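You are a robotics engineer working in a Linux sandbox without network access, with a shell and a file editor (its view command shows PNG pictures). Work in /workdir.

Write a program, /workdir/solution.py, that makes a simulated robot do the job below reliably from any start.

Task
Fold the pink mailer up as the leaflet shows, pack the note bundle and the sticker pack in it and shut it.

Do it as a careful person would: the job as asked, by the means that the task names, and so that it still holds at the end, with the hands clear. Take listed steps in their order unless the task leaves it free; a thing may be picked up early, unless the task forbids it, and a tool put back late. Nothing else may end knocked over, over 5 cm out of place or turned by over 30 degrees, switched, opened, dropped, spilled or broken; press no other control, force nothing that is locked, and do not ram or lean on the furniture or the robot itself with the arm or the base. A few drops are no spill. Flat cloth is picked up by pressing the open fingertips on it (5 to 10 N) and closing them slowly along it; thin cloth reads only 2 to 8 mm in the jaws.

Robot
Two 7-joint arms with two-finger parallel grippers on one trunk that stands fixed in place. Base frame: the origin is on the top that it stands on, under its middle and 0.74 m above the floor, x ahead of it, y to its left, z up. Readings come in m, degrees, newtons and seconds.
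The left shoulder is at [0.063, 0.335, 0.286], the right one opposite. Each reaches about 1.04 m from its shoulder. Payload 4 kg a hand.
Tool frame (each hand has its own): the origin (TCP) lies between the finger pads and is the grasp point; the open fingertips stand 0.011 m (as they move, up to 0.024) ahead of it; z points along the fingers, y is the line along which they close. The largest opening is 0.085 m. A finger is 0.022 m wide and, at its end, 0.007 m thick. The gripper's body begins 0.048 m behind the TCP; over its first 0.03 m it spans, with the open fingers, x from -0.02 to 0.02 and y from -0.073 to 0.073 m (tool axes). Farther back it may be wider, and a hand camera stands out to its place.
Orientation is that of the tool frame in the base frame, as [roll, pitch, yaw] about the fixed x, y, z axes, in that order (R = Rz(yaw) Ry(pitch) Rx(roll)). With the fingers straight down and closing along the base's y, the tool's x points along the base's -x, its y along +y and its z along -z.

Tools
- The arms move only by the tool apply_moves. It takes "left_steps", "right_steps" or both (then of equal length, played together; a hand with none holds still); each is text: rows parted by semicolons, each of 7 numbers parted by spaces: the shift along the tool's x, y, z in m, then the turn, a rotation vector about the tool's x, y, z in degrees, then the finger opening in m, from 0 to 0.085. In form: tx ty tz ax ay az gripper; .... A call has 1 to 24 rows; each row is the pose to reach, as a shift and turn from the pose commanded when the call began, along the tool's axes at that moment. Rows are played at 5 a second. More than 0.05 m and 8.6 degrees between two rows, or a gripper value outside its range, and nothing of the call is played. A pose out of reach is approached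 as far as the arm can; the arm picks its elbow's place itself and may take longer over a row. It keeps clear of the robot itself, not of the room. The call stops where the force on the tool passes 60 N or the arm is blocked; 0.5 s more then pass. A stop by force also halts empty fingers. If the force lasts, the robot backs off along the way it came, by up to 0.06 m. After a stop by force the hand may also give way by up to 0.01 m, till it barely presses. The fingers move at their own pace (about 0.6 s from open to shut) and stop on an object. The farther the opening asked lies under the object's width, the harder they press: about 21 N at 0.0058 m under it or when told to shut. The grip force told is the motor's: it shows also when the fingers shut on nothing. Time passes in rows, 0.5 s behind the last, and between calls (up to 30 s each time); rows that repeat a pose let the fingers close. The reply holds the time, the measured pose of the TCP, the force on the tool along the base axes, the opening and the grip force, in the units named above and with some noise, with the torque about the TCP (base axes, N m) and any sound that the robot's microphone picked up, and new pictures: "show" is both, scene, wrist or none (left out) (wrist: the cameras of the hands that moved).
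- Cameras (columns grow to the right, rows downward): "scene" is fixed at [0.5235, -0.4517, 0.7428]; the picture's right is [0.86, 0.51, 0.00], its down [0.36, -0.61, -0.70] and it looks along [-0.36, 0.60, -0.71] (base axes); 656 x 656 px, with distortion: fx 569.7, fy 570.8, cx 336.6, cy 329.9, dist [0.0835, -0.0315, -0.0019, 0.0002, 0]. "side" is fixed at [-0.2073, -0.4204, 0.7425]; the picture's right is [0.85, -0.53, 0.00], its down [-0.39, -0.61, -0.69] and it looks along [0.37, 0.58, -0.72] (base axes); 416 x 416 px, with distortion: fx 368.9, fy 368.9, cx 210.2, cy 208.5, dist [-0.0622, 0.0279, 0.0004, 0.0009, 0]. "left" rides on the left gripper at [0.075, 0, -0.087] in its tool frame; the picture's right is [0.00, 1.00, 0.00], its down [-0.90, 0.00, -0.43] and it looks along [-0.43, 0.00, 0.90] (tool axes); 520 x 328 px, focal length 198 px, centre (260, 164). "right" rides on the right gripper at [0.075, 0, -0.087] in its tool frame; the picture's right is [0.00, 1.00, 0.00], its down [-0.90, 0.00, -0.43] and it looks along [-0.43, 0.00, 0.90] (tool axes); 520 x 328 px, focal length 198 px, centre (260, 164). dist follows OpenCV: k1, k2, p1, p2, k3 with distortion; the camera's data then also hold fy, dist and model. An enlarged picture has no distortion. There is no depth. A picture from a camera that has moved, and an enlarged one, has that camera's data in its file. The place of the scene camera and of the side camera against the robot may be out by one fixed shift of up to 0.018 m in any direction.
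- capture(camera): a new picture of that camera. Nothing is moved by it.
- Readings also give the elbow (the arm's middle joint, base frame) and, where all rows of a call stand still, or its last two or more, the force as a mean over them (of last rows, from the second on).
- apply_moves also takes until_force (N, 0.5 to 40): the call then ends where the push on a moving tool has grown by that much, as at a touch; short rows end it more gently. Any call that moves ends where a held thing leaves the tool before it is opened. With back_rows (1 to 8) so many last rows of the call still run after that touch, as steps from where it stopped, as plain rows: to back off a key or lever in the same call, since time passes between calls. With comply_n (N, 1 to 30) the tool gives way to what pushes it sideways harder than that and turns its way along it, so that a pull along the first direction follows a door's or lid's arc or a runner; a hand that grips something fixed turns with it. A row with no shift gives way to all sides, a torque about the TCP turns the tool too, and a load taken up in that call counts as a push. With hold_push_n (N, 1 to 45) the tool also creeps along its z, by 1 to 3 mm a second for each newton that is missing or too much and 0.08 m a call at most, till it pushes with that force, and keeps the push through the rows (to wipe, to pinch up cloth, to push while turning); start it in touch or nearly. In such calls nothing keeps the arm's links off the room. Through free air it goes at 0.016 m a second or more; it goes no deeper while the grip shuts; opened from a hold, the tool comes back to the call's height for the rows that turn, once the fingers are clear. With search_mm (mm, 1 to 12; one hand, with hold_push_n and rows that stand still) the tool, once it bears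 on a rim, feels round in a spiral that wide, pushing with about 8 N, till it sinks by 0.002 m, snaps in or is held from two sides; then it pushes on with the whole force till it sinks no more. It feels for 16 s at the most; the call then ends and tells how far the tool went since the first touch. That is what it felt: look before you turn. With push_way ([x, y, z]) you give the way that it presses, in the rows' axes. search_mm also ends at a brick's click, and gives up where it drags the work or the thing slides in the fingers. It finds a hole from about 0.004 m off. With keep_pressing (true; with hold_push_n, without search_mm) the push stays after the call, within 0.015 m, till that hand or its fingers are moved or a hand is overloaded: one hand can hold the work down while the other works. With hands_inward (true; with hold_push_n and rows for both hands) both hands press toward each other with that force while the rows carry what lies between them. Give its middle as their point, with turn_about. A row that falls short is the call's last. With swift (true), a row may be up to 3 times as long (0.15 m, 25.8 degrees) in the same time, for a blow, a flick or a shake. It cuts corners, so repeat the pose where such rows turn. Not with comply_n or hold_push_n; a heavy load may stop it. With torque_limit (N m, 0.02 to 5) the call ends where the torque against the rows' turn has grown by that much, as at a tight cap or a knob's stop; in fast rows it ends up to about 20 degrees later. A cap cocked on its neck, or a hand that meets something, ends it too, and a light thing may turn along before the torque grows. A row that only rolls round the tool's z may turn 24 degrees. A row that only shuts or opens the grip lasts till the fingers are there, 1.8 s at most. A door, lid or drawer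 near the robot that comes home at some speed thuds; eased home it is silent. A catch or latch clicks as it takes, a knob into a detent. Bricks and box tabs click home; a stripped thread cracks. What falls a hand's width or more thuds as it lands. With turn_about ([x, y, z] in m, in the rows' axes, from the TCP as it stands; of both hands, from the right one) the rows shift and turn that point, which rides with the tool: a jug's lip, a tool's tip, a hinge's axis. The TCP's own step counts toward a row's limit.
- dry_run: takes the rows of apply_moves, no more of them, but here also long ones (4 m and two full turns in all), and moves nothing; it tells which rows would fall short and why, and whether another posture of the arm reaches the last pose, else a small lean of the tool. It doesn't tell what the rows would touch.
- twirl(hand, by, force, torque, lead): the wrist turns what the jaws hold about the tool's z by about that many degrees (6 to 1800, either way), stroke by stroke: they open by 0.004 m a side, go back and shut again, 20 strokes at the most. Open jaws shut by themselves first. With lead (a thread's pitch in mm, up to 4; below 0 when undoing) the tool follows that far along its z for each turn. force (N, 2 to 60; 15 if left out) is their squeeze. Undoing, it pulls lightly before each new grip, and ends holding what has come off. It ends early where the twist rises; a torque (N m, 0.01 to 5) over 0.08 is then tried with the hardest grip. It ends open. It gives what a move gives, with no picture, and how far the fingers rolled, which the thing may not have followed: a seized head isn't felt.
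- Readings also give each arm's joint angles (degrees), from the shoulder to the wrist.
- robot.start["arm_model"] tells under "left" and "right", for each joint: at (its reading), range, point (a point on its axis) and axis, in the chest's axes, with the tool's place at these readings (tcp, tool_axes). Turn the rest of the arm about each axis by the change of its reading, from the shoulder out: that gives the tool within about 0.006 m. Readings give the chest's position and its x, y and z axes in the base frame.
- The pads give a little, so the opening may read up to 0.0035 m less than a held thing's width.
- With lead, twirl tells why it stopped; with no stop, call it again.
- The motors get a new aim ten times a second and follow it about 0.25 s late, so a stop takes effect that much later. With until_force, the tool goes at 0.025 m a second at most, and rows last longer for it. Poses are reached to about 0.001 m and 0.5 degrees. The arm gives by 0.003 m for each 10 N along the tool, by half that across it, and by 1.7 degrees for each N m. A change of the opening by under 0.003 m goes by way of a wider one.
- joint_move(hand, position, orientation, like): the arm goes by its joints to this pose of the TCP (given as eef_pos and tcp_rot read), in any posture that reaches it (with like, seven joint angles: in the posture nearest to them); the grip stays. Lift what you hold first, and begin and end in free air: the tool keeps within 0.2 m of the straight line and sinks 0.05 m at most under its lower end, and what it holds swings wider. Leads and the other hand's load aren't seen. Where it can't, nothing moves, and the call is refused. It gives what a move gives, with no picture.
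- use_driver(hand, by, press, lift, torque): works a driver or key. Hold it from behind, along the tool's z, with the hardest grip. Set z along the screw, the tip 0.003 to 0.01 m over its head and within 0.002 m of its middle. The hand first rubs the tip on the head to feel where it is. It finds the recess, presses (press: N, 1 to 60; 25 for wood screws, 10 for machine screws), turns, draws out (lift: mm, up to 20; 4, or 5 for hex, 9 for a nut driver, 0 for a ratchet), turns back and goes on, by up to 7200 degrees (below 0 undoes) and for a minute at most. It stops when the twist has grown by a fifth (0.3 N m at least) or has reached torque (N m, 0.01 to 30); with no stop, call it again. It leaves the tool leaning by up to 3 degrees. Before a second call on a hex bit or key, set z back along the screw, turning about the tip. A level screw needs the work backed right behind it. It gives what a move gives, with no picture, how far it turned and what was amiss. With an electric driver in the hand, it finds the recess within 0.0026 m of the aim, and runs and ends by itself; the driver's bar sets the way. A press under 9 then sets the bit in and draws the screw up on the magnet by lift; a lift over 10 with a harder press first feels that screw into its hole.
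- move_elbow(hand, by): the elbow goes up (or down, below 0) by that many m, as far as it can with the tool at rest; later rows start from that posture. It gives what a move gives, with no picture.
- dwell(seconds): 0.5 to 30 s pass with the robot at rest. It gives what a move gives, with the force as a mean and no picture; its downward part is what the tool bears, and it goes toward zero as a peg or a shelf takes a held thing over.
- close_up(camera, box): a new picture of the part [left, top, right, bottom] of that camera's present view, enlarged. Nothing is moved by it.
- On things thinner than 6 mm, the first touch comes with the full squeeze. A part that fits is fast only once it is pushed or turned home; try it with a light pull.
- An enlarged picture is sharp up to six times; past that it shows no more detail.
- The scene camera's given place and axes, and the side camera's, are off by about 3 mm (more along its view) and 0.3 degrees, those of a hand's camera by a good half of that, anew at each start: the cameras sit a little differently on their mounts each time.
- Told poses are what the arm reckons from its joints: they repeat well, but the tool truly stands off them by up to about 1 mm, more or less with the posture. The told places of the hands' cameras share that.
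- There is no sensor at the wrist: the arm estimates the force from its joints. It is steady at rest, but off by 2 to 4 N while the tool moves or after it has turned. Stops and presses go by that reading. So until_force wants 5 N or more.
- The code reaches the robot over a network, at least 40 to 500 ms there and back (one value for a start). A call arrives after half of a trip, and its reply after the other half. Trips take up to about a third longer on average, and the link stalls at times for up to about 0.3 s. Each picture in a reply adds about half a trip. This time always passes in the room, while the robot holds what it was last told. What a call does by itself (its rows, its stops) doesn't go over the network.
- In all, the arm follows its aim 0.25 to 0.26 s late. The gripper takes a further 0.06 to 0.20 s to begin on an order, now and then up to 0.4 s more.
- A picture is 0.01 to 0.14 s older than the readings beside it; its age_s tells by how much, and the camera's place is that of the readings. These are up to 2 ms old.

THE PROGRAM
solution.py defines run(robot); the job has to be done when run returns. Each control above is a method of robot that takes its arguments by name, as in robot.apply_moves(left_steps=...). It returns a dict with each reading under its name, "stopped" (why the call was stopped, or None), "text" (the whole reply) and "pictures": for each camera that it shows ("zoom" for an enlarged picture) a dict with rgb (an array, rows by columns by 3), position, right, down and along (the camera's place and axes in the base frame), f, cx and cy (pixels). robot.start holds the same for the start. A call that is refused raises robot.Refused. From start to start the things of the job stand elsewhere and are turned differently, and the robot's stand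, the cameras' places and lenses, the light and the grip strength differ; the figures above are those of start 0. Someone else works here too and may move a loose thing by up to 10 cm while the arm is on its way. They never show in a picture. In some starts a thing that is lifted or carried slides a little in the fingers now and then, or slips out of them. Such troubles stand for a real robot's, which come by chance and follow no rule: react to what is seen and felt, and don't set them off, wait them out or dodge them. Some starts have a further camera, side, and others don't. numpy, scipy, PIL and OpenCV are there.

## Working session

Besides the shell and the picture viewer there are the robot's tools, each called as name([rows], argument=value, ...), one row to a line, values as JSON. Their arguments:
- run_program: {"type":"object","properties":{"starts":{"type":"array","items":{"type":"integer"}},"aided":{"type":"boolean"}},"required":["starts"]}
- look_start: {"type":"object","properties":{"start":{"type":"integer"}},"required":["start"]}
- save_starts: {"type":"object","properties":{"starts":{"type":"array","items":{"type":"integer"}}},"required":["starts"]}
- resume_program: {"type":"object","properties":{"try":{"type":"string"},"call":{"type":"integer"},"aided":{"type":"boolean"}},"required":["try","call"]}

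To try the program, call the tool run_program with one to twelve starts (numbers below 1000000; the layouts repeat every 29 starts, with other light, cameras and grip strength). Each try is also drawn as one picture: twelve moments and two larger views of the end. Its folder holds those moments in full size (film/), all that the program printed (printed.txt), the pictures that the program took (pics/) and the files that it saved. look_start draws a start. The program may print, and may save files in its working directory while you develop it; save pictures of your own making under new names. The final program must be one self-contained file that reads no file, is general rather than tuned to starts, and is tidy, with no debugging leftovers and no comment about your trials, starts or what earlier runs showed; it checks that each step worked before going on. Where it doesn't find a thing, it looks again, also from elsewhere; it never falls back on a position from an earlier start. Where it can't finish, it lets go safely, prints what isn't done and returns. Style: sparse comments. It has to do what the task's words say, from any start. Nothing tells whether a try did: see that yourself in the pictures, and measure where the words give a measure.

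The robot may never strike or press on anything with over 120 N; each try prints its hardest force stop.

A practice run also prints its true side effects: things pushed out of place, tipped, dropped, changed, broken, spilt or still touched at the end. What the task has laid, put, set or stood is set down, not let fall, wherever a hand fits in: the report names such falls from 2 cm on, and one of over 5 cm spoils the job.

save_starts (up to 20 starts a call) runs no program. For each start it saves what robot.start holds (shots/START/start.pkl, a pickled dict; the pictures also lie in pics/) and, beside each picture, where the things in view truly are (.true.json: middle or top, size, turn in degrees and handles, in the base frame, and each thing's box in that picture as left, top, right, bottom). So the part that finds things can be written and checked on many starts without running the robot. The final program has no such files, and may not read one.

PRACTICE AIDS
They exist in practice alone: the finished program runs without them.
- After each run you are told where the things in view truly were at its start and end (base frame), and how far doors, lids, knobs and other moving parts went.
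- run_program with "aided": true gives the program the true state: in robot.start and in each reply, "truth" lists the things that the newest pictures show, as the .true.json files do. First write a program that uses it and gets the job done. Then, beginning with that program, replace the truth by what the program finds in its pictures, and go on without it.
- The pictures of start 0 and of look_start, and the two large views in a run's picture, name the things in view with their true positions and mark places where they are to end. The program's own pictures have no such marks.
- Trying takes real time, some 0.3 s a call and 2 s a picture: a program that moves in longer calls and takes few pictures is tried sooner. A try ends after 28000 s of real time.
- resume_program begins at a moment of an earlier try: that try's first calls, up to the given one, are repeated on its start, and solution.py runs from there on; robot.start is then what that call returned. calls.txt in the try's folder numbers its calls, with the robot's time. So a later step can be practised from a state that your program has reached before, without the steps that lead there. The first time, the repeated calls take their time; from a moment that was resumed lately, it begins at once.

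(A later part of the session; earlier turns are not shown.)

```bash
cd /workdir && cat src/10_math.py src/20_body.py src/30_card.py src/40_arms.py
```

```text
import re
from contextlib import suppress
from copy import copy
from functools import partial
from itertools import permutations, product
from typing import NamedTuple

import cv2
import numpy as np
from scipy.spatial.distance import cdist
from scipy.spatial.transform import Rotation

HANDS = ('left', 'right')
OTHER = {'left': 'right', 'right': 'left'}
SIGN = {'left': 1, 'right': -1}
X, Y, Z = np.eye(3)
MM = 0.001


class Trouble(Exception):
    """An attempt at a step went wrong."""


class OutOfReach(Trouble):
    """A hand cannot get to where it is wanted."""


class Stuck(Exception):
    """The job cannot go on."""


def unit(v):
    v = np.asarray(v, float)
    return v / np.linalg.norm(v)


def cos(deg):
    return np.cos(np.radians(deg))


def sin(deg):
    return np.sin(np.radians(deg))


def wrap(deg):
    return (np.asarray(deg) + 180) % 360 - 180


def heading(v):
    return float(np.degrees(np.arctan2(v[1], v[0])))


def rot(axis, deg):
    x, y, z = unit(axis)
    k = np.array([[0, -z, y], [z, 0, -x], [-y, x, 0]])
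    return np.eye(3) + sin(deg) * k + (1 - cos(deg)) * k @ k


def upright(azimuth, lean=(0, 0)):
    """Tool axes with the fingers down, the camera toward azimuth and the wrist leaning by so many degrees in x, y."""
    c, s = cos(azimuth), sin(azimuth)
    R = np.array([[c, s, 0], [s, -c, 0], [0, 0, -1.0]])
    angle = np.hypot(*lean)
    return rot([-lean[1], lean[0], 0], angle) @ R if angle > 1e-6 else R


def azimuth_and_lean(R):
    up = -R[:, 2]
    lean = up[:2] / (np.hypot(*up[:2]) + 1e-12) * np.degrees(np.arccos(np.clip(up[2], -1, 1)))
    return -heading(upright(0, lean).T @ R[:, 0]), lean


def tip_ahead(width):
    """How far the fingertips stand ahead of the TCP at this opening."""
    return float(np.sqrt(0.0571 ** 2 - (width / 2 - 0.0053) ** 2) - 0.0326)


class Pose(NamedTuple):
    p: np.ndarray
    R: np.ndarray
    width: float

    @property
    def tip(self):
        return self.p + self.R[:, 2] * tip_ahead(self.width)

    def shifted(self, by):
        return self._replace(p=self.p + by)

    def raised(self, mm):
        return self.shifted(Z * mm * MM)

    def backed(self, mm):
        return self.shifted(-self.R[:, 2] * mm * MM)

    def opened(self, mm):
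        return self._replace(width=mm * MM)

    def pressing(self, newtons):
        """The aim at which the arm's give makes it press straight down with this force."""
        return self.shifted(self.R @ (np.array([0.15, 0.15, 0.3]) * MM * (self.R.T @ -Z) * newtons))


class Frame(NamedTuple):
    """A place on the table. Points in it are given in mm."""
    x: float
    y: float
    yaw: float

    def at(self, points):
        return np.asarray(points, float) * MM @ rot(Z, self.yaw).T + [self.x, self.y, 0]

    def local(self, points):
        return (np.asarray(points) - [self.x, self.y, 0]) @ rot(Z, self.yaw) / MM

    def within(self, x, y, yaw):
        return Frame(*self.at((x, y, 0))[:2], self.yaw + yaw)

    def offset(self, other, radius=150):
        """How far, in mm, points at this radius may lie from their places in the other frame."""
        return np.hypot(self.x - other.x, self.y - other.y) / MM + radius * np.radians(abs(wrap(self.yaw - other.yaw)))

    def pose(self, tip, azimuth, lean=(0, 0), width=0):
        R = rot(Z, self.yaw) @ upright(azimuth, lean)
        return Pose(self.at(tip) - R[:, 2] * tip_ahead(width * MM), R, width * MM)


TABLE = Frame(0, 0, 0)


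# ---------------------------------------------------------------- the robot's body

UPPER_ARM, FOREARM, WRIST = 0.4208, 0.3143, 0.3095
SHOULDER = {hand: np.array([0.06, 0.33 * SIGN[hand], 0.2857]) for hand in HANDS}
CAMERA_AT = np.array([0.075, 0.0, -0.087])
CAMERA_AXES = np.array([[0, 1, 0], [-0.902, 0, -0.431], [-0.431, 0, 0.902]]).T
HAND_BALLS = MM * np.array([
    [0, 20, -72, 22], [0, -20, -72, 22], [0, 0, -125, 42], [0, 0, -165, 46], [0, 0, -210, 46], [0, 0, -260, 48],
    [0, 0, -310, 60], [-40, 0, -95, 20], [-40, 0, -112, 20], [81, 0, -100, 23], [52, 0, -110, 14],
    [58, 27, -154, 25], [58, -27, -154, 25], [58, 0, -154, 25]])


def balls_at(points, radius):
    return np.c_[points, np.full(len(points), radius)]


def chain(a, b, radius, count):
    return balls_at(np.linspace(a, b, count), radius)


POST = np.vstack([chain([0, 0, 0.02], [0, 0, 0.06], 0.052, 3), chain([0, 0, 0.12], [-0.16, 0, 0.6], 0.025, 16)]
                 + [chain([-0.08, y, 0.108], [0.058, y, 0.108], 0.019, 8) for y in (-0.017, 0.017)])


def posture(hand, pose):
    """The elbow's place, the last joint's angle and the margin (degrees) left to the elbow's and wrist's limits."""
    w = pose.p - WRIST * pose.R[:, 2] - SHOULDER[hand]
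    d = np.clip(np.linalg.norm(w), 0.15, UPPER_ARM + FOREARM - 0.001)
    n = unit(w)
    along = (UPPER_ARM ** 2 - FOREARM ** 2 + d * d) / (2 * d)
    elbow = along * n + np.sqrt(UPPER_ARM ** 2 - along ** 2) * unit(Z - n * n[2] + 1e-9)
    fore = unit(n * d - elbow)
    bend = np.degrees(np.arccos(fore @ elbow / UPPER_ARM))
    flex = np.degrees(np.arccos(np.clip(fore @ pose.R[:, 2], -1, 1)))
    roll = SIGN[hand] * -heading(pose.R.T @ fore)
    return elbow + SHOULDER[hand], roll, min(144 - bend, bend - 25, 115 - flex, flex - 12)


def carried(balls, pose):
    return np.c_[balls[:, :3] @ pose.R.T + pose.p, balls[:, 3]]


def hand_balls(pose):
    half, tip = pose.width / 2, tip_ahead(pose.width)
    pivot = np.array([0, half + 0.018, tip - 0.053, 0.015])
    knuckle = np.array([0, 0.046 + 0.2 * half, -0.062 - 0.35 * half, 0.019])
    finger = np.array([[0, half + 0.001, tip - 0.011, 0.011], [0, half + 0.002, tip - 0.029, 0.012],
                       pivot, (pivot + knuckle) / 2, knuckle])
    return carried(np.vstack([finger, finger * [1, -1, 1, 1], HAND_BALLS]), pose)


def moving_balls(hand, pose):
    return np.vstack([hand_balls(pose), chain(pose.p - WRIST * pose.R[:, 2], posture(hand, pose)[0], 0.055, 7)])


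def pedestal(hand):
    return chain(SHOULDER[hand] * [1, 1, 0], SHOULDER[hand], 0.062, 9)


def arm_balls(hand, pose):
    return np.vstack([moving_balls(hand, pose), chain(SHOULDER[hand], posture(hand, pose)[0], 0.065, 8)])


FIXTURES = np.vstack([POST, pedestal('left'), pedestal('right')])


def gap(a, b):
    if not len(a) or not len(b):
        return 1.0
    return float((cdist(a[:, :3], b[:, :3]) - a[:, 3:] - b[:, 3]).min())


def comfort(hand, path):
    """Above 0 where a hand can follow these poses clear of its limits and the robot; 1 is ample."""
    _, rolls, margins = zip(*(posture(hand, pose) for pose in path))
    rolls = np.degrees(np.unwrap(np.radians(rolls)))
    room = min(gap(hand_balls(pose), FIXTURES) for pose in path)
    return min(min(margins) / 8, (168 - np.abs(rolls).max()) / 25, (room - 0.004) / 0.025, 1.0)


def sprawl(path):
    """How far the hand strays low down beyond the cleared part of the table, where other things may stand."""
    balls = np.vstack([hand_balls(pose) for pose in path])
    x, y, z, r = balls[balls[:, 2] - balls[:, 3] < 0.27].T
    return float(np.max([x + r - 0.40 - 0.3 * z, -0.07 - x + r, np.abs(y) + r - 0.39 - 2 * np.maximum(z - r - 0.13, 0)],
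                        initial=0.0))


# ---------------------------------------------------------------- the mailer
# Its frame: x along the front wall, y toward the lid, mm. A side is +1 or -1, the sign of x.

THICK = 1.6
SIDES = ((-1, 'left'), (1, 'right'))


class Panel(NamedTuple):
    parent: object
    outward: tuple
    hinge: float
    outline: np.ndarray


def _panels():
    def both(half):
        return np.array(half + [(-x, y) for x, y in reversed(half)], float)

    notch = [(10 * cos(a), -112.3 + 10 * sin(a)) for a in (0, 35, 70)]
    corner = [(53 + 20 * cos(a), 253.5 + 20 * sin(a)) for a in (0, 30, 60, 90)]
    panels = {
        'base': Panel(None, (0, 0), 0, both([(85.7, -56), (85.7, 56)])),
        'front': Panel('base', (0, -1), 56, both([(83.5, -56), (83.5, -112.3)] + notch)),
        'back': Panel('base', (0, 1), 56, both([(83.5, 56), (83.5, 112.9)])),
        'lid': Panel('back', (0, 1), 112.9, both([(77.5, 112.9), (77.5, 222.4)])),
        'flap': Panel('lid', (0, 1), 222.4, both([(73.3, 222.4)] + corner))}
    ear = np.array([(83.5, 57), (131, 57), (135, 61), (135, 95.5), (110, 109.3), (83.5, 111.3)])
    wing = np.array([(77.5, 114), (90, 117), (100, 123), (110, 134), (126, 161), (126, 199), (77.5, 217)])
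    for s in (1, -1):
        def across(half):
            return both([(y, x) for x, y in half])[:, ::-1] * [s, 1]

        panels['front ear', s] = Panel('front', (s, 0), 83.5, ear * [s, -1])
        panels['back ear', s] = Panel('back', (s, 0), 83.5, ear * [s, 1])
        panels['wing', s] = Panel('lid', (s, 0), 77.5, wing * [s, 1])
        panels['outer', s] = Panel('base', (s, 0), 85.7, across([(85.7, 56.3), (142.8, 56.3)]))
        panels['rim', s] = Panel(('outer', s), (s, 0), 142.8, across([(142.8, 54), (147.6, 54)]))
        panels['inner', s] = Panel(('rim', s), (s, 0), 147.6, across([(147.6, 53.5), (203.2, 50.5)]))
    return panels


PANELS = _panels()


def placements(angles):
    """For each panel, the turn and shift that take it from the flat blank to where these crease angles put it."""
    placed = {'base': (np.eye(3), Z * THICK / 2)}
    for name, panel in PANELS.items():
        if panel.parent:
            out = np.array([*panel.outward, 0.0])
            turn = rot([out[1], -out[0], 0], angles.get(name, 0.0))
            R, t = placed[panel.parent]
            placed[name] = (R @ turn, t + R @ (out - turn @ out) * panel.hinge)
    return placed


def on_panel(placement, points):
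    R, t = placement
    return np.asarray(points, float) @ R[:, :2].T + t


def beads(corners, step):
    """Points along the sides of a polygon."""
    return np.vstack([np.linspace(a, b, int(np.linalg.norm(b - a) / step) + 1, endpoint=False)
                      for a, b in zip(corners, np.roll(corners, -1, 0))])


def _dots(outline, step=12.0):
    low, high = outline.min(0), outline.max(0)
    grid = product(np.arange(low[0] + step, high[0], step), np.arange(low[1] + step, high[1], step))
    return np.vstack([beads(outline, step)] + [p for p in grid if cv2.pointPolygonTest(outline.astype(np.float32), p, False) > 0])


DOTS = {name: _dots(panel.outline) for name, panel in PANELS.items()}
BEADS = {name: beads(panel.outline, 5) for name, panel in PANELS.items()}


def card_faces(frame, angles):
    turn, shift = rot(Z, frame.yaw).T * MM, frame.at((0, 0, 0))
    return [on_panel(placement, BEADS[name]) @ turn + shift for name, placement in placements(angles).items()]


def card_balls(frame, angles, names=PANELS):
    placed = placements(angles)
    return balls_at(frame.at(np.vstack([on_panel(placed[name], DOTS[name]) for name in names])), 0.001)


ITEMS = {'note bundle': (86, 49), 'sticker pack': (60, 44)}
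ITEM_HEIGHT = 17
BAND = (27, 49)


def item_balls(name, place):
    x, y = np.array(ITEMS[name]) / 2 - 7
    return balls_at(place.at([(*p, ITEM_HEIGHT / 2) for p in product(np.linspace(-x, x, 5), (-y, 0, y))]), 0.009)


def block_faces(size, place):
    """The top, the two long sides and the two ends."""
    low = np.array([(1, 1, 0), (-1, 1, 0), (-1, -1, 0), (1, -1, 0)]) * (*size, 0) / 2
    top = low + Z * ITEM_HEIGHT
    return [place.at(beads(np.array(face), 4)) for face in [top] + [(low[i - 1], low[i], top[i], top[i - 1]) for i in (1, 3, 0, 2)]]


# ---------------------------------------------------------------- moving the arms

def mirrored(x, y, z, azimuth):
    return {hand: TABLE.pose((x, y * s, z), azimuth * s, width=85) for hand, s in SIGN.items()}


REST = mirrored(280, 150, 210, 90)
AWAY = mirrored(330, 320, 240, 60)
FAR = mirrored(270, 520, 260, 40)
SURVEY = [mirrored(310, 190, 300, 10), mirrored(310, 190, 300, 110)]
LOAD = chain((-0.03, 0, 0.01), (0.03, 0, 0.01), 0.024, 4)


def blend(a, b, f):
    turn = Rotation.from_matrix(a.R.T @ b.R).as_rotvec()
    return Pose(a.p + f * (b.p - a.p), a.R @ Rotation.from_rotvec(f * turn).as_matrix(),
                a.width + f * (b.width - a.width))


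def rows_between(a, b, step=0.045):
    turn = np.degrees(np.arccos(np.clip((np.trace(a.R.T @ b.R) - 1) / 2, -1, 1)))
    return max(np.linalg.norm(b.p - a.p) / step, turn / 8.2)


def swing(hand, a, b, roll, height, bulge, straight):
    """Rows that lift the fingertips to a height, go straight or round the shoulder and come down on b."""
    ends = []
    for pose, joint in ((a, roll), (b, posture(hand, b)[1])):
        azimuth, lean = azimuth_and_lean(pose.R)
        w = pose.p - WRIST * pose.R[:, 2] - SHOULDER[hand]
        unwound = heading(w) - SIGN[hand] * joint
        ends.append([heading(w), np.hypot(*w[:2]), max(height, pose.tip[2]), unwound + wrap(azimuth - unwound),
                     *lean, pose.width, 180 * len(ends)])
    way = [a]
    for bearing, radius, level, azimuth, lx, ly, width, phase in np.linspace(*ends, 25):
        R = upright(azimuth, (lx, ly))
        wrist = SHOULDER[hand] + (radius + bulge * sin(phase)) * np.array([cos(bearing), sin(bearing), 0])
        pose = Pose(a.p + (b.p - a.p) * phase / 180 + X * bulge * sin(phase) if straight else wrist + WRIST * R[:, 2], R, width)
        way.append(pose.shifted(Z * (level - pose.tip[2])))
    way.append(b)
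    cost = np.cumsum([0] + [rows_between(p, q) + 1e-9 for p, q in zip(way, way[1:])])
    marks = np.interp(np.linspace(0, cost[-1], int(cost[-1] * 1.02) + 2)[1:], cost, np.arange(len(way)))
    return [blend(way[int(m)], way[min(int(m) + 1, len(way) - 1)], m % 1) for m in marks]


def lack_of_room(gaps):
    """By how much a way comes nearer to something than 2 cm, or than its own ends are."""
    return np.clip(min(gaps[0], gaps[-1]) - 0.002, -0.008, 0.02) - min(gaps)


class Arms:
    def __init__(self, robot):
        self.robot = robot
        self.reading = robot.start
        self.aim = {hand: self.measured(hand) for hand in HANDS}
        self.laden = None
        self.anchored = set()
        self.clicks = 0

    def measured(self, hand):
        R = Rotation.from_euler('xyz', self.reading[hand + '_tcp_rot'], degrees=True).as_matrix()
        return Pose(np.array(self.reading[hand + '_eef_pos']), R, float(np.clip(self.reading[hand + '_width'], 0, 0.085)))

    def force(self, hand):
        return np.array(self.reading[hand + '_wrist_force'])

    def resync(self, hands):
        for hand in hands:
            self.aim[hand] = self.measured(hand)._replace(width=self.aim[hand].width)

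    def _play(self, rows, **options):
        for hand, poses in rows.items():
            p, R, _ = self.aim[hand]
            options[hand + '_steps'] = '; '.join(' '.join('%.5f' % v for v in (
                *R.T @ (pose.p - p), *Rotation.from_matrix(R.T @ pose.R).as_rotvec(degrees=True),
                np.clip(pose.width, 0, 0.085))) for pose in poses)
        try:
            self.reading = self.robot.apply_moves(**options)
        except self.robot.Refused as refusal:
            raise Trouble('a move was refused: %s' % refusal)
        stop = self.reading['stopped']
        done = len(next(iter(rows.values())))
        if stop:
            told = re.search(r'in row (\d+)', self.reading['text'])
            done = min(done, int(told.group(1))) if told else done
        for hand, poses in rows.items():
            self.aim[hand] = poses[done - 1]
        self.anchored -= set(rows)
        if stop:
            self.resync(set(HANDS) - self.anchored)
        self.clicks += self.reading['text'].partition('heard:')[2].partition('\n')[0].count('click')
        return done, stop

    def _rows(self, paths, step):
        rows = {hand: [self.aim[hand]] for hand in paths}
        for i in range(max(map(len, paths.values()))):
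            legs = {hand: (rows[hand][-1], path[min(i, len(path) - 1)]) for hand, path in paths.items()}
            count = max(int(rows_between(a, b, step * MM) - 1e-6) + 1 for a, b in legs.values())
            for hand, (a, b) in legs.items():
                rows[hand] += [blend(a, b, (k + 1) / count) for k in range(count)]
        return {hand: poses[1:] for hand, poses in rows.items()}

    def move(self, paths, step=45, hold=0, **options):
        """Lead the hands through their poses in step with each other, by step mm a row; tells whether a touch ended it."""
        rows = self._rows({hand: [path] if isinstance(path, Pose) else path for hand, path in paths.items()}, step)
        rows = {hand: poses + poses[-1:] * hold for hand, poses in rows.items()}
        stops = 0
        while any(rows.values()):
            still = {hand: [pose] for hand, pose in self.aim.items() if hand not in self.anchored}
            done, stop = self._play({hand: poses[:24] for hand, poses in rows.items()}, **options)
            if stop and 'left the tool' in str(stop) and stops < 8 and not self.laden:
                # Card that springs off a pad stops the call and slackens both hands.
                stops += 1
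                rows = self._rows({**still, **{hand: poses[done - 1:] for hand, poses in rows.items()}}, step)
            elif stop and 'until_force' in options:
                return True
            elif stop:
                raise Trouble('a move was stopped: %s' % stop)
            else:
                self._check_reach(rows)
                rows = {hand: poses[done:] for hand, poses in rows.items()}
        return False

    def _check_reach(self, hands):
        text = self.reading['text']
        self.resync(hand for hand in hands if hand + ' hand out of reach' in text)
        if any(float(m) > 0.007 or float(turn) > 4 for m, turn in re.findall(r'short by ([\d.]+) m and ([\d.]+) deg', text)):
            raise OutOfReach('a hand fell short of its place')

    def grip(self, widths, hold=1):
        self.move({hand: self.aim[hand].opened(mm) for hand, mm in widths.items()}, hold=hold)

    def wait(self, seconds):
        self.reading = self.robot.dwell(seconds=seconds)

    def anchor(self, hand, newtons):
        """Keep a hand pressing down till it is next moved, also when the other one is stopped."""
        aim = self.aim[hand]
        self._play({hand: [aim] * 3}, hold_push_n=newtons, push_way=(aim.R.T @ -Z).tolist(), keep_pressing=True)
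        self.anchored = {hand}

    def route(self, hand, start, goal, obstacles, floor, laden=False):
        """The first swing that keeps clear, or else the clearest one, with its lack of room."""
        roll = self.reading[hand + '_joint angles'][6] if start is self.aim[hand] else posture(hand, start)[1]
        routes = []
        laden = laden or hand == self.laden
        load = LOAD if laden else LOAD[:0]
        for height, bulge in product((0.0, 0.07, 0.12, 0.18, 0.25), (0, 0.05, 0.1, 0.15) if laden else (0, 0.1)):
            rows = swing(hand, start, goal, roll, max(height, floor), bulge, laden)
            balls = [np.vstack([moving_balls(hand, pose), carried(load, pose)]) for pose in [start] + rows]
            balls = [b for ends in zip(balls, balls[1:]) for b in np.linspace(*ends, 4, endpoint=False)] + balls[-1:]
            lack = max(lack_of_room([gap(b, group) for b in balls]) for group in obstacles)
            routes.append((max(lack, -MM * min(posture(hand, pose)[2] for pose in rows), 0), rows))
            if routes[-1][0] == 0:
                break
        return min(routes, key=lambda route: route[0])

    def _plans(self, goals, obstacles, floor):
        """Ways to the goals, each with its lack of room: together, in turn, or with one hand stepping aside first."""
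        def in_turn(*legs):
            at, lack, moves = dict(self.aim), 0.0, []
            for hand, goal in legs:
                other = arm_balls(OTHER[hand], at[OTHER[hand]])
                route = self.route(hand, at[hand], goal, obstacles + [other], floor)
                at[hand], lack = goal, max(lack, route[0])
                moves.append({hand: route[1]})
            return lack, moves

        if len(goals) == 2:
            lacks, ways = zip(*(self.route(hand, self.aim[hand], goals[hand], obstacles, floor) for hand in HANDS))
            spare = [max(map(len, ways)) - len(way) for way in ways]
            for waits in ((0, 0), spare, (spare[0] + 6, 0), (0, spare[1] + 6)):
                left, right = ([self.aim[hand]] * (wait + 1) + way for hand, wait, way in zip(HANDS, waits, ways))
                gaps = [gap(arm_balls('left', left[min(i, len(left) - 1)]), arm_balls('right', right[min(i, len(right) - 1)]))
                        for i in range(max(len(left), len(right)))]
                yield max(*lacks, lack_of_room(gaps)), [{'left': left[1:], 'right': right[1:]}]
        for order in permutations(goals.items()):
            yield in_turn(*order)
        ends = {**self.aim, **goals}
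        for hand in HANDS:
            yield in_turn((hand, AWAY[hand]), (OTHER[hand], ends[OTHER[hand]]), (hand, ends[hand]))
        for out, back in product(permutations(AWAY.items()), permutations(ends.items())):
            yield in_turn(*out, *back)

    def travel(self, goals, obstacles, floor):
        self.resync(goals)
        best = (np.inf, [])
        for plan in self._plans(goals, [FIXTURES] + obstacles, floor):
            best = min(best, plan, key=lambda p: p[0] + 0.001 * len(p[1]))
            if best[0] <= 0.003:
                break
        if best[0] > 0.008:
            raise OutOfReach('there is no clear way for the hands')
        for paths in best[1]:
            self.move(paths)
        self.resync(goals)
        for hand in goals:
            self._right_elbow(hand)

    def _right_elbow(self, hand):
        """The elbow drifts sideways as the arm moves; bring it back on top, where the plans expect it."""
        first, second, third, *rest = self.reading[hand + '_joint angles']
        with suppress(self.robot.Refused):
            if abs(third) > 12 and self.aim[hand].tip[2] > 0.19:
                self.reading = self.robot.joint_move(
                    hand=hand, position=self.reading[hand + '_eef_pos'], orientation=self.reading[hand + '_tcp_rot'],
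                    like=[float(wrap(first - third)), second * cos(third), 0, *rest])
            elif (sag := posture(hand, self.aim[hand])[0][2] - self.reading[hand + '_elbow'][2]) > 0.015:
                self.reading = self.robot.move_elbow(hand=hand, by=float(sag))
        self.resync([hand])
```

```bash
cd /workdir && cat src/60_paths.py src/65_choose.py src/dev.py exp/a1.py; cat tmp/t5.py tmp/t9.py
```

```text
# ---------------------------------------------------------------- finger paths

FRONT_SPOT = Frame(0.185, 0.07, -31)
BACK_SPOT = Frame(0.196, 0.07, -15)
WORK_SPOT = Frame(0.225, 0.0, 90)
FLAT_LANE = [Frame(0.115, -0.02, -75), Frame(0.13, 0.02, -52), Frame(0.205, 0.055, 0), Frame(0.21, 0.02, 60)]
RAISED_LANE = [Frame(0.2, 0.085, 25), Frame(0.25, 0.07, 62)]
PAD = 11
WALL_REST = 90
RAISED = 58


def nudge(frame, outward, across, away, z, lean=0, sideways=0):
    """Shut fingers whose inner tip edge stands so far away along outward, leaning outward and sideways."""
    out = np.array(outward, float)
    side = np.abs(out[::-1])
    tip = out * (away + PAD * cos(lean)) + side * across
    return frame.pose((*tip, z - PAD * sin(lean) + 6.5 * abs(sin(sideways))), heading(out), out * lean + side * sideways)


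def edge_lift(finger, hinge, length, top=50):
    """Press on the cut edge of a flat panel and carry it up by friction; then drop back under the raised edge."""
    edge, radius = hinge + length, length - 8
    lift = [finger(edge + 5, -1.5)] + [finger(hinge + radius, -1.5)] * 3
    lift += [finger(hinge + radius * cos(a), radius * sin(a) - 1) for a in (5, *range(10, top + 1, 10))]
    return finger(edge + 7, 12), lift, [finger(edge + 5, 40), finger(edge + 5, 1.5), finger(edge - 4, 1.5)]


def front_wall_paths(frame, across, sideways, outward):
    def finger(away, z, lean=0):
        return nudge(frame, (0, -1), across, away, z, lean, sideways)

    def at(a):
        radius = np.interp(a, (28, 68), (50, 42))
        return finger(56 + radius * cos(a), radius * sin(a), outward * min(1, a / 90))

    fold = [at(a) for a in range(28, 149, 10)]
    return (*edge_lift(finger, 56, 56.3), fold, [at(a) for a in (145, 130, 115, 105, 97, 90, 80, 70)] + [finger(85, 75, 20)])


def back_wall_paths(frame):
    """Raising the lid by its end gives the back wall enough of a set for the finger to get behind it."""
    def finger(away, z, lean=0):
        return nudge(frame, (0, 1), 0, away, z, lean, 10 + lean / 5)

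    def at(a, radius=42):
        return finger(57 + radius * cos(a), radius * sin(a), 35)

    ready, lift, under = edge_lift(finger, 222.4, 50)
    scoop = [finger(262, 12, 10), finger(256, 28, 22), finger(240, 55, 35)]
    scoop += [at(a, np.interp(a, (30, 40, 100), (160, 153, 165))) for a in range(30, 101, 10)]
    # Back down along the same arc, or the hand would catch on the flap's edge.
    behind = [at(a, 165) for a in range(85, 9, -15)]
    fold = [at(a) for a in range(40, 141, 10)] + [finger(20, 19.5, 30)]
    return ready, lift, under + scoop, behind + fold, [at(a) for a in (138, 125, 110, 95, 80)] + [at(32, 86), at(28, 128)]


def front_ear_paths(frame, side):
    def finger(x, y):
        return frame.pose((side * x, -y, 9), -90, (side * 20, -12))

    fold = [finger(*v) for v in ((124, 64), (122, 48), (115, 33), (105, 23), (93, 17), (80, 14), (67, 15), (58, 19), (50, 27))]
    return finger(122, 92), fold, [finger(x, 25) for x in (65, 100)] + [finger(125, 10)]


def back_ear_paths(frame, side):
    """The hand leans out of the way of the lid's wing and meets the ear low down, so that the wall stays up."""
    def finger(x, y, outward, forward):
        return frame.pose((side * x, y, 3.6 + PAD * sin(outward) + 6.5 * sin(forward)), 90 - side * 90,
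                          (side * outward, -forward))

    behind = [finger(*v) for v in ((150, 20, 22, 22), (160, 60, 25, 33), (158, 100, 25, 38), (134, 100, 25, 37))]
    fold = [finger(*v) for v in ((134, 80, 25, 33), (134, 62, 25, 31), (131, 48, 24, 29), (124, 36, 22, 26), (114, 27, 19, 23),
                                 (104, 21, 15, 21), (94, 18, 12, 20), (80, 17, 11, 18), (66, 20, 11, 17), (57, 26, 11, 15),
                                 (52, 33, 11, 15))]
    return behind, fold, [finger(x, 25, 11, 15) for x in (80, 102)] + [finger(125, 20, 11, 15)]


def squaring_path(frame, side):
    """Dab both ears in; then stroke down their sloping top edges, which draws the back and front walls upright."""
    dabs = [(118, -22, 70), (118, -22, 30), (84, -22, 30), (102, -22, 30), (116, 20, 30), (84, 24, 30), (102, 24, 30), (102, 30, 68)]
    strokes = [(86, y, z) for y, z in ((30, 68), (30, 57.5), (-2, 38.5), (-2, 60), (-30, 70), (-30, 59.5), (2, 40.5), (2, 75))]
    return [frame.pose((side * x, y, z), 90 - side * 90, (0, -12)) for x, y, z in dabs + strokes]


def astride(frame, side, x, z, width, lean=0, bow=46):
    """Fingers across a side wall, the outer one's lowest corner at x, z; the wrist leans outward and bows forward."""
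    R = rot(Y, side * lean) @ upright(-90, (0, -bow))
    tip = (side * (x - width / 2 * cos(lean)), 23, z + width / 2 * sin(lean)) - PAD * R[:, 0]
    return frame.pose(tip, *azimuth_and_lean(R), width)


def side_wall_paths(frame, side):
    """The leading fingertip rolls the inner wall up and over; the other one comes down outside the outer wall.

    That one must keep the wall just short of upright: leaning in, it turns the ears under the inner wall, which jams.
    """
    def finger(away, z):
        return nudge(frame, (side, 0), 0, away, z, 0, -16)

    def rolling(outer, slope, reach, lean=20, width=0):
        x = 85.7 + 61.9 * cos(outer) + reach * cos(slope) + 7.3 * sin(slope)
        z = 0.8 + 61.9 * sin(outer) + reach * sin(slope) - 7.3 * cos(slope)
        x, z = x + 6 * cos(lean) - 6.5 * sin(lean), max(z - 2 - 6 * sin(lean) - 6.5 * cos(lean), 4)
        return astride(frame, side, x + width * cos(lean), z - width * sin(lean), width, lean, 25)

    ready, lift, under = edge_lift(finger, 146, 55.7, 60)
    roll = [rolling(*v) for v in ((6, 42, 47), (15, 62, 42), (30, 90, 41), (42, 115, 41, 26, 16), (54, 137, 40, 32, 36),
                                  (68, 157, 36, 36, 50))]
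    over = [astride(frame, side, *v) for v in ((99, 44, 40, 32, 25), (94, 45, 32, 27, 25), (88.5, 47, 32, 24, 25),
                                               (88, 47, 32, 10, 25), (88, 45, 32), (88, 24, 32), (90, 20, 24), (90, 16, 16))]
    return ready, lift, [under[0], rolling(0, 25, 78), rolling(0, 13, 71), rolling(0, 25, 50)], roll, over


def latch_paths(frame, side):
    """Astride the double wall and bowing far forward, the hand bears on its top with the palm; tried in a few ways."""
    presses = [[astride(frame, side, x, z, width) for z in (14, -6)] for x, width in ((87.2, 7), (85.3, 3.8), (88.5, 7), (85, 7))]
    return presses, [astride(frame, side, 90.5, z, 14) for z in (21, 72)]


def base_hold(frame, side):
    return frame.pose((-side * 48, -3, THICK), 90 + side * 90, (-side * 10, -9))


def ear_hold_path(frame, side):
    """A fingertip on the far back ear keeps the back wall upright, so that the near ear lies low under the fold."""
    return [frame.pose((-side * x, y, z), 90 + side * 90, (-side * 6, -12))
            for x, y, z in ((52, -3, 70), (84, 32, 70), (84, 32, 57), (84, 18, 47))]


def glide(a, b, lane):
    """Frames from a to b, by way of those in the lane whose turn lies between theirs."""
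    vias = [frame for frame in lane if min(a.yaw, b.yaw) + 8 < frame.yaw < max(a.yaw, b.yaw) - 8]
    stops = [a, *sorted(vias, key=lambda frame: abs(frame.yaw - a.yaw)), b]
    return [Frame(*v) for p, q in zip(stops, stops[1:]) for v in np.linspace(p, q, 6, endpoint=False)] + [b]


def peg(hand, frame, play=0):
    """Shut fingers that stand on the table in an inside corner of the flat blank, leaning over it to spare the elbow."""
    x, y, least = {'left': (-86 - play, 229 + play, 4), 'right': (112 + 1.7 * play, 118 + play / 2, 11)}[hand]
    for lean in range(least, 36):
        pose = frame.pose((x, y, PAD * sin(lean) - 2.4), 90 - 90 * SIGN[hand], (SIGN[hand] * lean, 0))
        if np.linalg.norm(pose.backed(WRIST / MM).p - SHOULDER[hand]) > 0.27:
            break
    return pose


class Grasp(NamedTuple):
    hand: str
    width: float
    pick: Pose
    put: Pose
    wait: Pose


def item_grip(place, width, along, across, floor=0):
    """Fingers at two sides of an item, with the wrist leaning along and across them."""
    z = floor + 3 + PAD * abs(sin(along)) + max(1.5, width / 2 * abs(sin(across)))
    return place.pose((0, 0, z), 0, (along, across), width)


def wing_grip(frame, side, gape, wing, width, lean=None):
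    """Fingers astride a wing from above; gape is the lid's angle from shut."""
    R, t = placements({'back': WALL_REST, 'lid': 180 - WALL_REST - gape, ('wing', side): wing})['wing', side]
    tip = on_panel((R, t), (side * (77.5 + 29), 112.9 + 71)) + Y * max(0, gape - 82) / 4
    return frame.pose(tip, 90 - side * (90 + wing), (0, gape - 90 if lean is None else lean), width)


def rim_hold(frame):
    return frame.pose((92, 0, 58), 0, (6, -12))


def lid_fingers(frame, front_tip, width):
    return frame.pose((-25, *(front_tip + width / 2 * np.array([cos(10), sin(10)]))), 180, (0, -10), width)


def on_flap(frame, gape, flap, reach, width):
    """Open fingers over the lid, the front one so far down the flap's outer face."""
    slope = gape - flap
    clear = 0.8 + 6.5 * max(0, sin(slope + 10))
    return lid_fingers(frame, (56 - 109.5 * cos(gape) - reach * cos(slope) + clear * sin(slope),
                               57.7 + 109.5 * sin(gape) + reach * sin(slope) + clear * cos(slope)), width)


def lid_paths(frame):
    return [on_flap(frame, gape, 0, -14, 70) for gape in (60, 52, 45)], [on_flap(frame, gape, 0, -14, 70) for gape in (35, 24, 12, 1)]


def flap_crease_paths(frame, edge_z):
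    """A push on the flap's free edge buckles the lid at the flap's crease."""
    def finger(away, z):
        return nudge(frame, (0, -1), -10, away, z, 0, -14)

    z = edge_z - 13
    return finger(116, 75), [finger(108, z), finger(88, z), finger(68, max(z / 2 + 30, 60)), finger(46, 60)], [finger(75, 62), finger(105, 75)]


def tuck_paths(frame, gape, flap):
    """The front fingertip folds the flap under; the rear one brings the lid down and then strokes it shut."""
    fold = [on_flap(frame, *v) for v in ((gape, flap, 34, 70), (gape / 2 + 15, 78, 33, 64), (31, 96, 30, 56),
                                         (30, 115, 26, 50), (24, 114, 25, 50), (18, 108, 23, 50))]
    return fold, [lid_fingers(frame, tip, 56) for tip in ((-72, 59), (-88, 50), (-90, 47))]


# ---------------------------------------------------------------- choosing hands and places

def best_of(choices):
    choices = list(choices)
    if not choices:
        raise Trouble('no hand has room for it')
    return max(choices, key=lambda choice: choice[0])


def choose_front_wall(frame):
    """The hand that lifts the front wall, the other one's hold on the base, and the lifting paths."""
    wall = np.vstack([card_balls(frame, {'front': a}, ['front']) for a in (110, 125, 142, 160)])
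    pushes = []
    for hand, across, sideways, outward in product(HANDS, (-25, 25, -55, 55), (0, -10, 10, -20, 20), (30, 15, 0)):
        paths = front_wall_paths(frame, across, sideways, outward)
        key = [paths[0], *paths[3][::3]]
        cost = abs(sideways) / 50 + abs(across) / 200 - outward / 200 + 3 * sprawl(key)
        pushes.append((comfort(hand, key) - cost, hand, across, paths, key))
    best = (-np.inf,)
    for merit, hand, across, paths, key in sorted(pushes, key=lambda push: -push[0]):
        pusher = np.vstack([arm_balls(hand, pose) for pose in key])
        for x, azimuth, lx, ly in product((0.3, 1), range(0, 360, 30), (0, -15, 15), (0, 10, 20, 30)):
            lean = np.hypot(lx, ly)
            if merit + 1 - lean / 100 > best[0]:
                hold = frame.pose((x * across, 24, THICK + 6 * sin(lean)), azimuth, (lx, ly))
                balls = arm_balls(OTHER[hand], hold)
                ease = min(comfort(OTHER[hand], [hold]), gap(balls, pusher) / 0.04, gap(balls, wall) / 0.008)
                crossing = max(0, SIGN[hand] * (hold.backed(200).p[1] - key[-1].backed(200).p[1]))
                best = best_of([best, (merit + ease - lean / 100 - 5 * crossing, hand, hold, paths)])
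    return best[1:]


def choose_carry(frames):
    """The hand that leads the blank through these frames by its front wall, and its path."""
    grips = []
    for hand, x, azimuth, lean in product(HANDS, (-30, 30, -60, 60), (0, 180), (0, -12, 12, -24, 24)):
        path = [frame.pose((x, -56.8, 26), azimuth, (lean, 0)) for frame in frames]
        grips.append((comfort(hand, [path[0].opened(36)] + path[::2]) - abs(lean) / 100 - abs(x) / 500, hand, path))
    return best_of(grips)[1:]


def sweep(frame, angles):
    """Balls that cover the table wherever the blank and the fingers have yet to pass."""
    balls = []
    fingers = [WORK_SPOT.at([(side * x, y, 10) for side in (1, -1) for x, y in ((215, 0), (160, 100), (125, -90))])]
    if angles.get('front', 0) < RAISED:
        fingers.append((frame if frame.yaw > -40 else FRONT_SPOT).at([(x, -130, 10) for x in (-55, 0, 55)]))
    if angles.get('back', 0) < RAISED:
        fingers.append(BACK_SPOT.at([(0, 285, 10)]))
        balls, frame = [card_balls(at, {})[::2] for at in glide(frame, BACK_SPOT, FLAT_LANE)], BACK_SPOT
    balls += [card_balls(at, {'back': 90, 'front': 90})[::2] for at in glide(frame, WORK_SPOT, RAISED_LANE)]
    return np.vstack(balls + [balls_at(points, 0.018) for points in fingers])


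def grasps(name, place, turns, targets, around, clutter):
    """Ways to move an item, best first; the hand may be turned against it by any of turns.

    A target is a place, the lean across it, its floor's height, what stands around it and a cost.
    """
    def ease(hand, pose, near):
        opened = pose.opened(pose.width / MM + 24)
        balls = hand_balls(opened)
        room = min(comfort(hand, [opened, opened.backed(50)]), gap(balls, near) / 0.012,
                   gap(arm_balls(hand, pose), waiting[hand][-1][1]) / 0.03)
        crowding = (cdist(balls[:, :3], clutter[:, :3]) < balls[:, 3:] + clutter[:, 3]).any(1).sum() ** 0.5
        return room - 3 * sprawl([opened]) - 0.8 * crowding if room > -1 else -np.inf

    waiting = {hand: [(spot[OTHER[hand]], arm_balls(OTHER[hand], spot[OTHER[hand]])) for spot in (AWAY, FAR)] for hand in HANDS}
    picks, ways = [], []
    for hand, along, turn in product(HANDS, (0, 12, -12, 21, -21, 30, -30), turns):
        width = ITEMS[name][turn % 180 == 0]
        if width < 65:
            poses = [(item_grip(place.within(0, 0, turn), width, along, across), abs(across) / 25) for across in (0, -5, 5, -9, 9)]
            merit, pick = best_of((ease(hand, pose, around) - cost, pose) for pose, cost in poses)
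            picks.append((merit - abs(along) / 100, hand, along, turn, width, pick))
    least = min(best_of(picks)[0], 0) - 1
    for merit, hand, along, turn, width, pick in picks:
        best = (-1.0,)
        for target, across, floor, near, cost in targets if merit > least else ():
            if 1 - cost > best[0]:
                put = item_grip(target.within(0, 0, turn % 180), width, along, across, floor)
                best = best_of([best, (ease(hand, put, near) - cost - rows_between(pick, put, 1) / 200, put)])
        if len(best) > 1:
            ways.append((merit + best[0] + min(merit, best[0]) - width / 100, hand, width, pick, best[1]))
    for _, hand, width, pick, put in sorted(ways, key=lambda way: -way[0]):
        arm = np.vstack([arm_balls(hand, pose) for pose in (pick.raised(50), put.raised(50))])
        yield Grasp(hand, width, pick, put, best_of((min(gap(arm, balls), 0.05), pose) for pose, balls in waiting[hand])[1])
np.set_printoptions(precision=4,suppress=True,linewidth=200)
import pickle
N0=0; FINE=0
LOG=open('log.txt','w')
def log(*a):
    print(*a,file=LOG); LOG.flush()
_print=print
def print(*a,file=None):
    _print(*a,file=LOG)
NAMES={'front wall':'front','back wall':'back','lid':'lid','tuck flap':'flap'}
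for _s,_w in ((1,'right'),(-1,'left')):
    for _a,_b in (('front ear','front ear'),('back ear','back ear'),('lid wing','wing'),('outer wall','outer'),('wall top','rim'),('inner wall','inner')): NAMES[_w+' '+_a]=(_b,_s)
def short(k): return k if isinstance(k,str) else ''.join(w[0] for w in k[0].split())+'-+'[k[1]>0]
class Spy:
    def __init__(s,robot):
        s.r=robot; s.last=s.start=robot.start; s.Refused=robot.Refused; s.T={}; s.pics={}; s.n=0; s.cams=dict(robot.start.get('pictures') or {}); s.note(robot.start)
    def note(s,r):
        s.now={t['name'].replace('pink mailer ',''):t for t in r.get('truth',[])}; s.T.update(s.now); return r
    def __getattr__(s,k):
        def f(**kw):
            r=s.note(getattr(s.r,k)(**kw)); s.n+=1
            if k in('joint_move','move_elbow'): log('   >>',s.n,k,kw['hand'],np.round(kw.get('by',0),3),'J3 %.0f->%.0f'%(s.last[kw['hand']+'_joint angles'][2],r[kw['hand']+'_joint angles'][2]),r['stopped'] or '')
            if 'left_joint angles' in r: s.last=r
            if k=='capture': s.pics.update(r['pictures'])
            if k=='apply_moves':
                extra=[l for l in r['text'].split('\n') if l and not l.startswith(('left_','right_','chest','time_s','left joints allow','right joints allow','stops so far'))]
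                if extra: log('   >>',s.n,extra)
            return r
        return f
    def frame(s):
        t=s.T['pink mailer']; f=Frame(*t['centre'][:2],t['yaw']); ang=s.angles(); pl=placements(ang); A=[(0,0)]; B=[t['centre'][:2]]
        for n,t in s.now.items():
            if n in NAMES and 'ear' not in n and 'wing' not in n:
                p=PANELS[NAMES[n]]
                if p.parent=='base' or abs(pl[p.parent][0][2,2]-1)<1e-3 and t['pivot'][2]<0.004: A.append(np.array(p.outward)*p.hinge*MM); B.append(t['pivot'][:2])
        if len(A)<3: return f
        A=np.array(A)@[1,1j]; B=np.array(B)@[1,1j]; r=((B-B.mean())*np.conj(A-A.mean())).sum(); r/=abs(r); c=B.mean()-r*A.mean()
        return Frame(c.real,c.imag,np.degrees(np.angle(r)))
    def items(s): return {k:Frame(*s.T[k]['centre'][:2],s.T[k]['yaw']) for k in ITEMS if k in s.T}
    def angles(s): return {NAMES[n]:t['now'] for n,t in s.T.items() if n in NAMES}
class DevJob(Job):
    def __init__(s,robot):
        s.spy=Spy(robot); super().__init__(s.spy); s.cam='scene'
    def zoom(s,cam,at,size):
        if cam in HANDS:
            p,R,_=s.arms.measured(cam); A=R@CAMERA_AXES; c=dict(position=p+R@CAMERA_AT,right=A[:,0],down=A[:,1],along=A[:,2],f=197.8,cx=260,cy=164); W,H=520,328
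        else:
            if cam not in s.spy.cams: s.spy.cams[cam]=s.spy.capture(camera=cam)['pictures'][cam]
            c=s.spy.cams[cam]; H,W=c['rgb'].shape[:2]
        d=np.array(at)-c['position']; z=d@c['along']; u=c['f']*(d@c['right'])/z+c['cx']; v=c['f']*(d@c['down'])/z+c['cy']; r=c['f']*size/z
        s.spy.close_up(camera=cam,box=[int(max(0,u-r)),int(max(0,v-r)),int(min(W,u+r)),int(min(H,v+r))])
    def truth(s):
        s.frame=s.spy.frame(); s.angles={k:v for k,v in s.spy.angles().items() if abs(v)>3}; s.items=s.spy.items()
        for side in (1,-1):
            if s.angle(('outer',side))>80: s.locked.update(side_wall(side))
        for k,p in list(s.items.items()):
            q=s.frame.local((p.x,p.y,0))
            if abs(q[0])<80 and abs(q[1])<50: s.packed[k]=Frame(*q[:2],p.yaw-s.frame.yaw); del s.items[k]
    def views(s):
        s.spy.pics={}; V=super().views(); s.call=s.spy.n+N0-3
        rec=dict(tag='/'.join(f.function for f in __import__('inspect').stack(0)[1:5]),call=s.call,frame=s.frame and tuple(s.frame),angles=dict(s.angles),unsure=dict(s.before),locked=set(s.locked),handled=s.handled,packed=list(s.packed),mounts=s.mounts,items={k:tuple(v) for k,v in s.items.items()},hands={h:tuple(s.arms.measured(h)) for h in HANDS},pics={k:dict(c,rgb=cv2.imencode('.png',c['rgb'])[1]) for k,c in s.spy.pics.items()})
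        if s.spy.T: rec.update(T=dict(s.spy.T),tframe=tuple(s.spy.frame()),tangles=s.spy.angles(),titems={k:tuple(v) for k,v in s.spy.items().items()})
        pickle.dump(rec,open('look%03d.pkl'%s.call,'wb')); return V
    def track(s,V,**k):
        b=dict(s.before); ok=super().track(V,**k); sp=support(V,mailer_model(s.frame,s.angles))
        if not s.spy.T:
            log(s.call,'SEE',ok,np.round(s.frame,3),'%.2f'%sp,*['%s=%.0f'%(short(n),s.angle(n)) for n in b],s.missing()); return ok
        T=s.spy.angles(); t=s.spy.frame(); TI=s.spy.items()
        E=lambda f,t,m=360: np.r_[t.local((f.x,f.y,0))[:2],(f.yaw-t.yaw+m/2)%m-m/2]
        I=' '.join(k[0]+('in' if k in s.packed else str(E(s.items[k],TI[k],180).round().astype(int)) if k in s.items else 'LOST')+('(tilt%s)'%s.spy.T[k]['tilt'] if s.spy.T.get(k,{}).get('tilt',0)>3 else '') for k in ITEMS)
        log(s.call,'SEE' if ok else 'UNSEEN','(%.0f %.0f %.0f)'%(t.x*1e3,t.y*1e3,t.yaw),E(s.frame,t).round(1),'%.2f'%sp,*['%s%s=%.0f(%.0f)'%('*'*(n in b),short(n),s.angle(n),T[n]) for n in T if abs(s.angle(n)-T[n])>(20 if 'ear' in n[0] else 7) or n in b and n in('lid','flap')],I if I!=getattr(s,'lastI',0) else ''); s.lastI=I
        return ok
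    def attempt(s,what,*a):
        log('==',what,'t%.0f'%s.arms.reading['time_s']); super().attempt(what,*a)
    def check(s,tag,pic=0,at=(0,30,60),size=0.17):
        if not s.spy.T: return
        if pic: s.zoom(s.cam if pic==1 else pic,s.spy.frame().at(at),size)
        f=s.spy.frame(); a=s.arms; HIDE=lambda n,t: abs(t.get('now',0))<1.5 or (abs(t['now']-90)<6.5 and any(w in n for w in ('ear','outer','inner','wall top'))); m=s.spy.T['pink mailer']
        log(s.spy.n+N0,tag,'t%.0f'%a.reading['time_s'],*[f"{h[0]}{np.round(f.local(a.measured(h).tip)).astype(int)} F{np.round(a.force(h)@rot(Z,f.yaw)).astype(int)} w{a.reading[h+'_width']*1000:.1f}"+(' J3=%.0f'%j3 if abs(j3:=a.reading[h+'_joint angles'][2])>20 else '') for h in HANDS],'(%.0f %.0f %.1f z%.0f t%s)'%(f.x*1000,f.y*1000,f.yaw,m['centre'][2]*1000,m['tilt']),' '.join(('%s=%.1f' if FINE else '%s=%.0f')%(short(NAMES.get(n,n)),t['now']) for n,t in sorted(s.spy.now.items()) if not HIDE(n,t)))
    def joints(s): log('   J',*[np.round(s.arms.reading[h+'_joint angles']).astype(int) for h in HANDS])
    def travel(s,goals,*a,**k):
        super().travel(goals,*a,**k)
def run(robot):
    import traceback
    try: main(DevJob(robot))
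    except Exception: log(traceback.format_exc()[-900:])
def A(j,s=1,tag=''):
    a=j.spy.angles(); f=j.spy.frame(); h=HANDS[s<0]; m=j.arms.measured(h)
    log(j.spy.n+N0,tag,f.local(m.tip).round().astype(int),'w%.0f'%(m.width*1e3),'g%.0f'%j.arms.reading[h+'_finger_force'],(j.arms.force(h)@rot(Z,f.yaw)).round().astype(int),' '.join('%s=%.0f'%(short(k),a[k]) for k in ['front','back']+[(n,s) for n in ('front ear','back ear','outer','rim','inner')]),'(%.1f %.1f %.1f)'%(f.x*1e3,f.y*1e3,f.yaw))
def B(j,h,keys,tag=''):
    a=j.spy.angles(); f=j.spy.frame(); m=j.arms.measured(h)
    log(j.spy.n+N0,tag,f.local(m.tip).round(1),(j.arms.force(h)@rot(Z,f.yaw)).round().astype(int),' '.join('%s=%.0f'%(short(k),a[k]) for k in keys),'(%.1f %.1f %.1f)'%(f.x*1e3,f.y*1e3,f.yaw))
def resume(j):
    for c in ('left','right','scene'): j.spy.capture(camera=c)
    j.truth()
def TAB(j,s=1,tag=''):
    a=j.spy.angles(); f=j.spy.frame(); h=HANDS[s<0]; m=j.arms.measured(h); t=on_panel(placements(a)['inner',s],(s*203.2,0))
    log(j.spy.n+N0,tag,f.local(m.tip).round(1),'w%.1f'%(m.width*1e3),(j.arms.force(h)@rot(Z,f.yaw)).round().astype(int),' '.join('%s=%.1f'%(short(k),a.get(k,-1)) for k in ['front','back']+[(n,s) for n in ('front ear','back ear','outer','rim','inner')]),'tab %.1f %.2f'%(abs(t[0]),t[2]),'(%.1f %.1f %.1f)'%(f.x*1e3,f.y*1e3,f.yaw))
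def main(j):
    try: j.work(); log('DONE')
    except Stuck as e: j.let_go(); log('Stuck',e)
    j.check('end')
exec(open('/workdir/tmp/vd.py').read())
o=[]
for run in sys.argv[1:]:
    R=[rec(f) for f in sorted(glob.glob(f'/workdir/runs/{run}/look*.pkl'))[:2]]; n=int(run.split('t')[-1])%29
    j=Job(Fake(n)); j.check=lambda *a:0; j.travel(REST,0.2); V=views_of(R[0])+views_of(R[1]); j.discover(V); print(n,end=' ')
    def mv(name,g,c): j.items[name]=Frame(*g.put.tip[:2],heading(g.put.R[:,0])+90*(g.width!=ITEMS[name][1])); print(name[0],g.hand[0],g.put.tip[:2].round(2),end=' ')
    j.move_item=mv
    for k in ITEMS:
        try:
            if k not in j.items: print(k,'LOST',end=' ')
            if not j.is_clear(k): j.clear_away(k)
        except Stuck as e: print(e,end=' ')
    print('|',end=' ')
    im=np.dstack([j.bare*255]*3).astype(np.uint8)
    for k in j.items:
        for r,c in zip(*cells(item_balls(k,j.items[k]))): cv2.circle(im,(int(c),int(r)),3,(0,0,255),-1)
    o.append(im[::-1,::-1])
while len(o)%5: o.append(o[0]*0)
cv2.imwrite('m.png',cv2.resize(np.vstack([np.hstack(o[i:i+5]) for i in range(0,len(o),5)]),None,fx=.6,fy=.6,interpolation=cv2.INTER_AREA))
src=open('t6.py').read(); exec(src[:src.index('for run in')])
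for n,q in ((25,Frame(.136,-.39,76)),(27,Frame(.157,-.366,89))):
    frame,items,bare,clutter=pickle.load(open(f'disc{n}.pkl','rb')); name='note bundle'
    j=Job(Fake(n)); j.check=lambda *a:0; j.travel(REST,0.2); j.bare=bare; j.frame=WORK_SPOT; j.angles=dict(ERECT); j.locked=set(ERECT); j.clutter=clutter; j.items={name:q}
    W={h:arm_balls(OTHER[h],FAR[OTHER[h]]) for h in HANDS}; o=[]
    for hand,al,turn,ac in product(HANDS,(0,12,-12,21,-21,30,-30),(0,180),(0,-5,5,-9,9)):
        p=item_grip(q.within(0,0,turn),49,al,ac); op=p.opened(73); c=comfort(hand,[op,op.backed(50)]); g=gap(arm_balls(hand,p),W[hand])/0.03
        o.append((round(min(c,g)-3*sprawl([op])-abs(ac)/25-abs(al)/100,2),hand,al,turn,ac,round(c,2),round(g,2),round(3*sprawl([op]),2)))
    for r in sorted(o)[::-1][:4]: print(*r)
    r0=j.arms.route
    def rt(*a): 
        r=r0(*a); print('route',a[0],r[0]); return r
    j.arms.route=rt; j.move_item=lambda *a:print('ok')
    try: j.pack(name)
    except Stuck as e: print(e)
```

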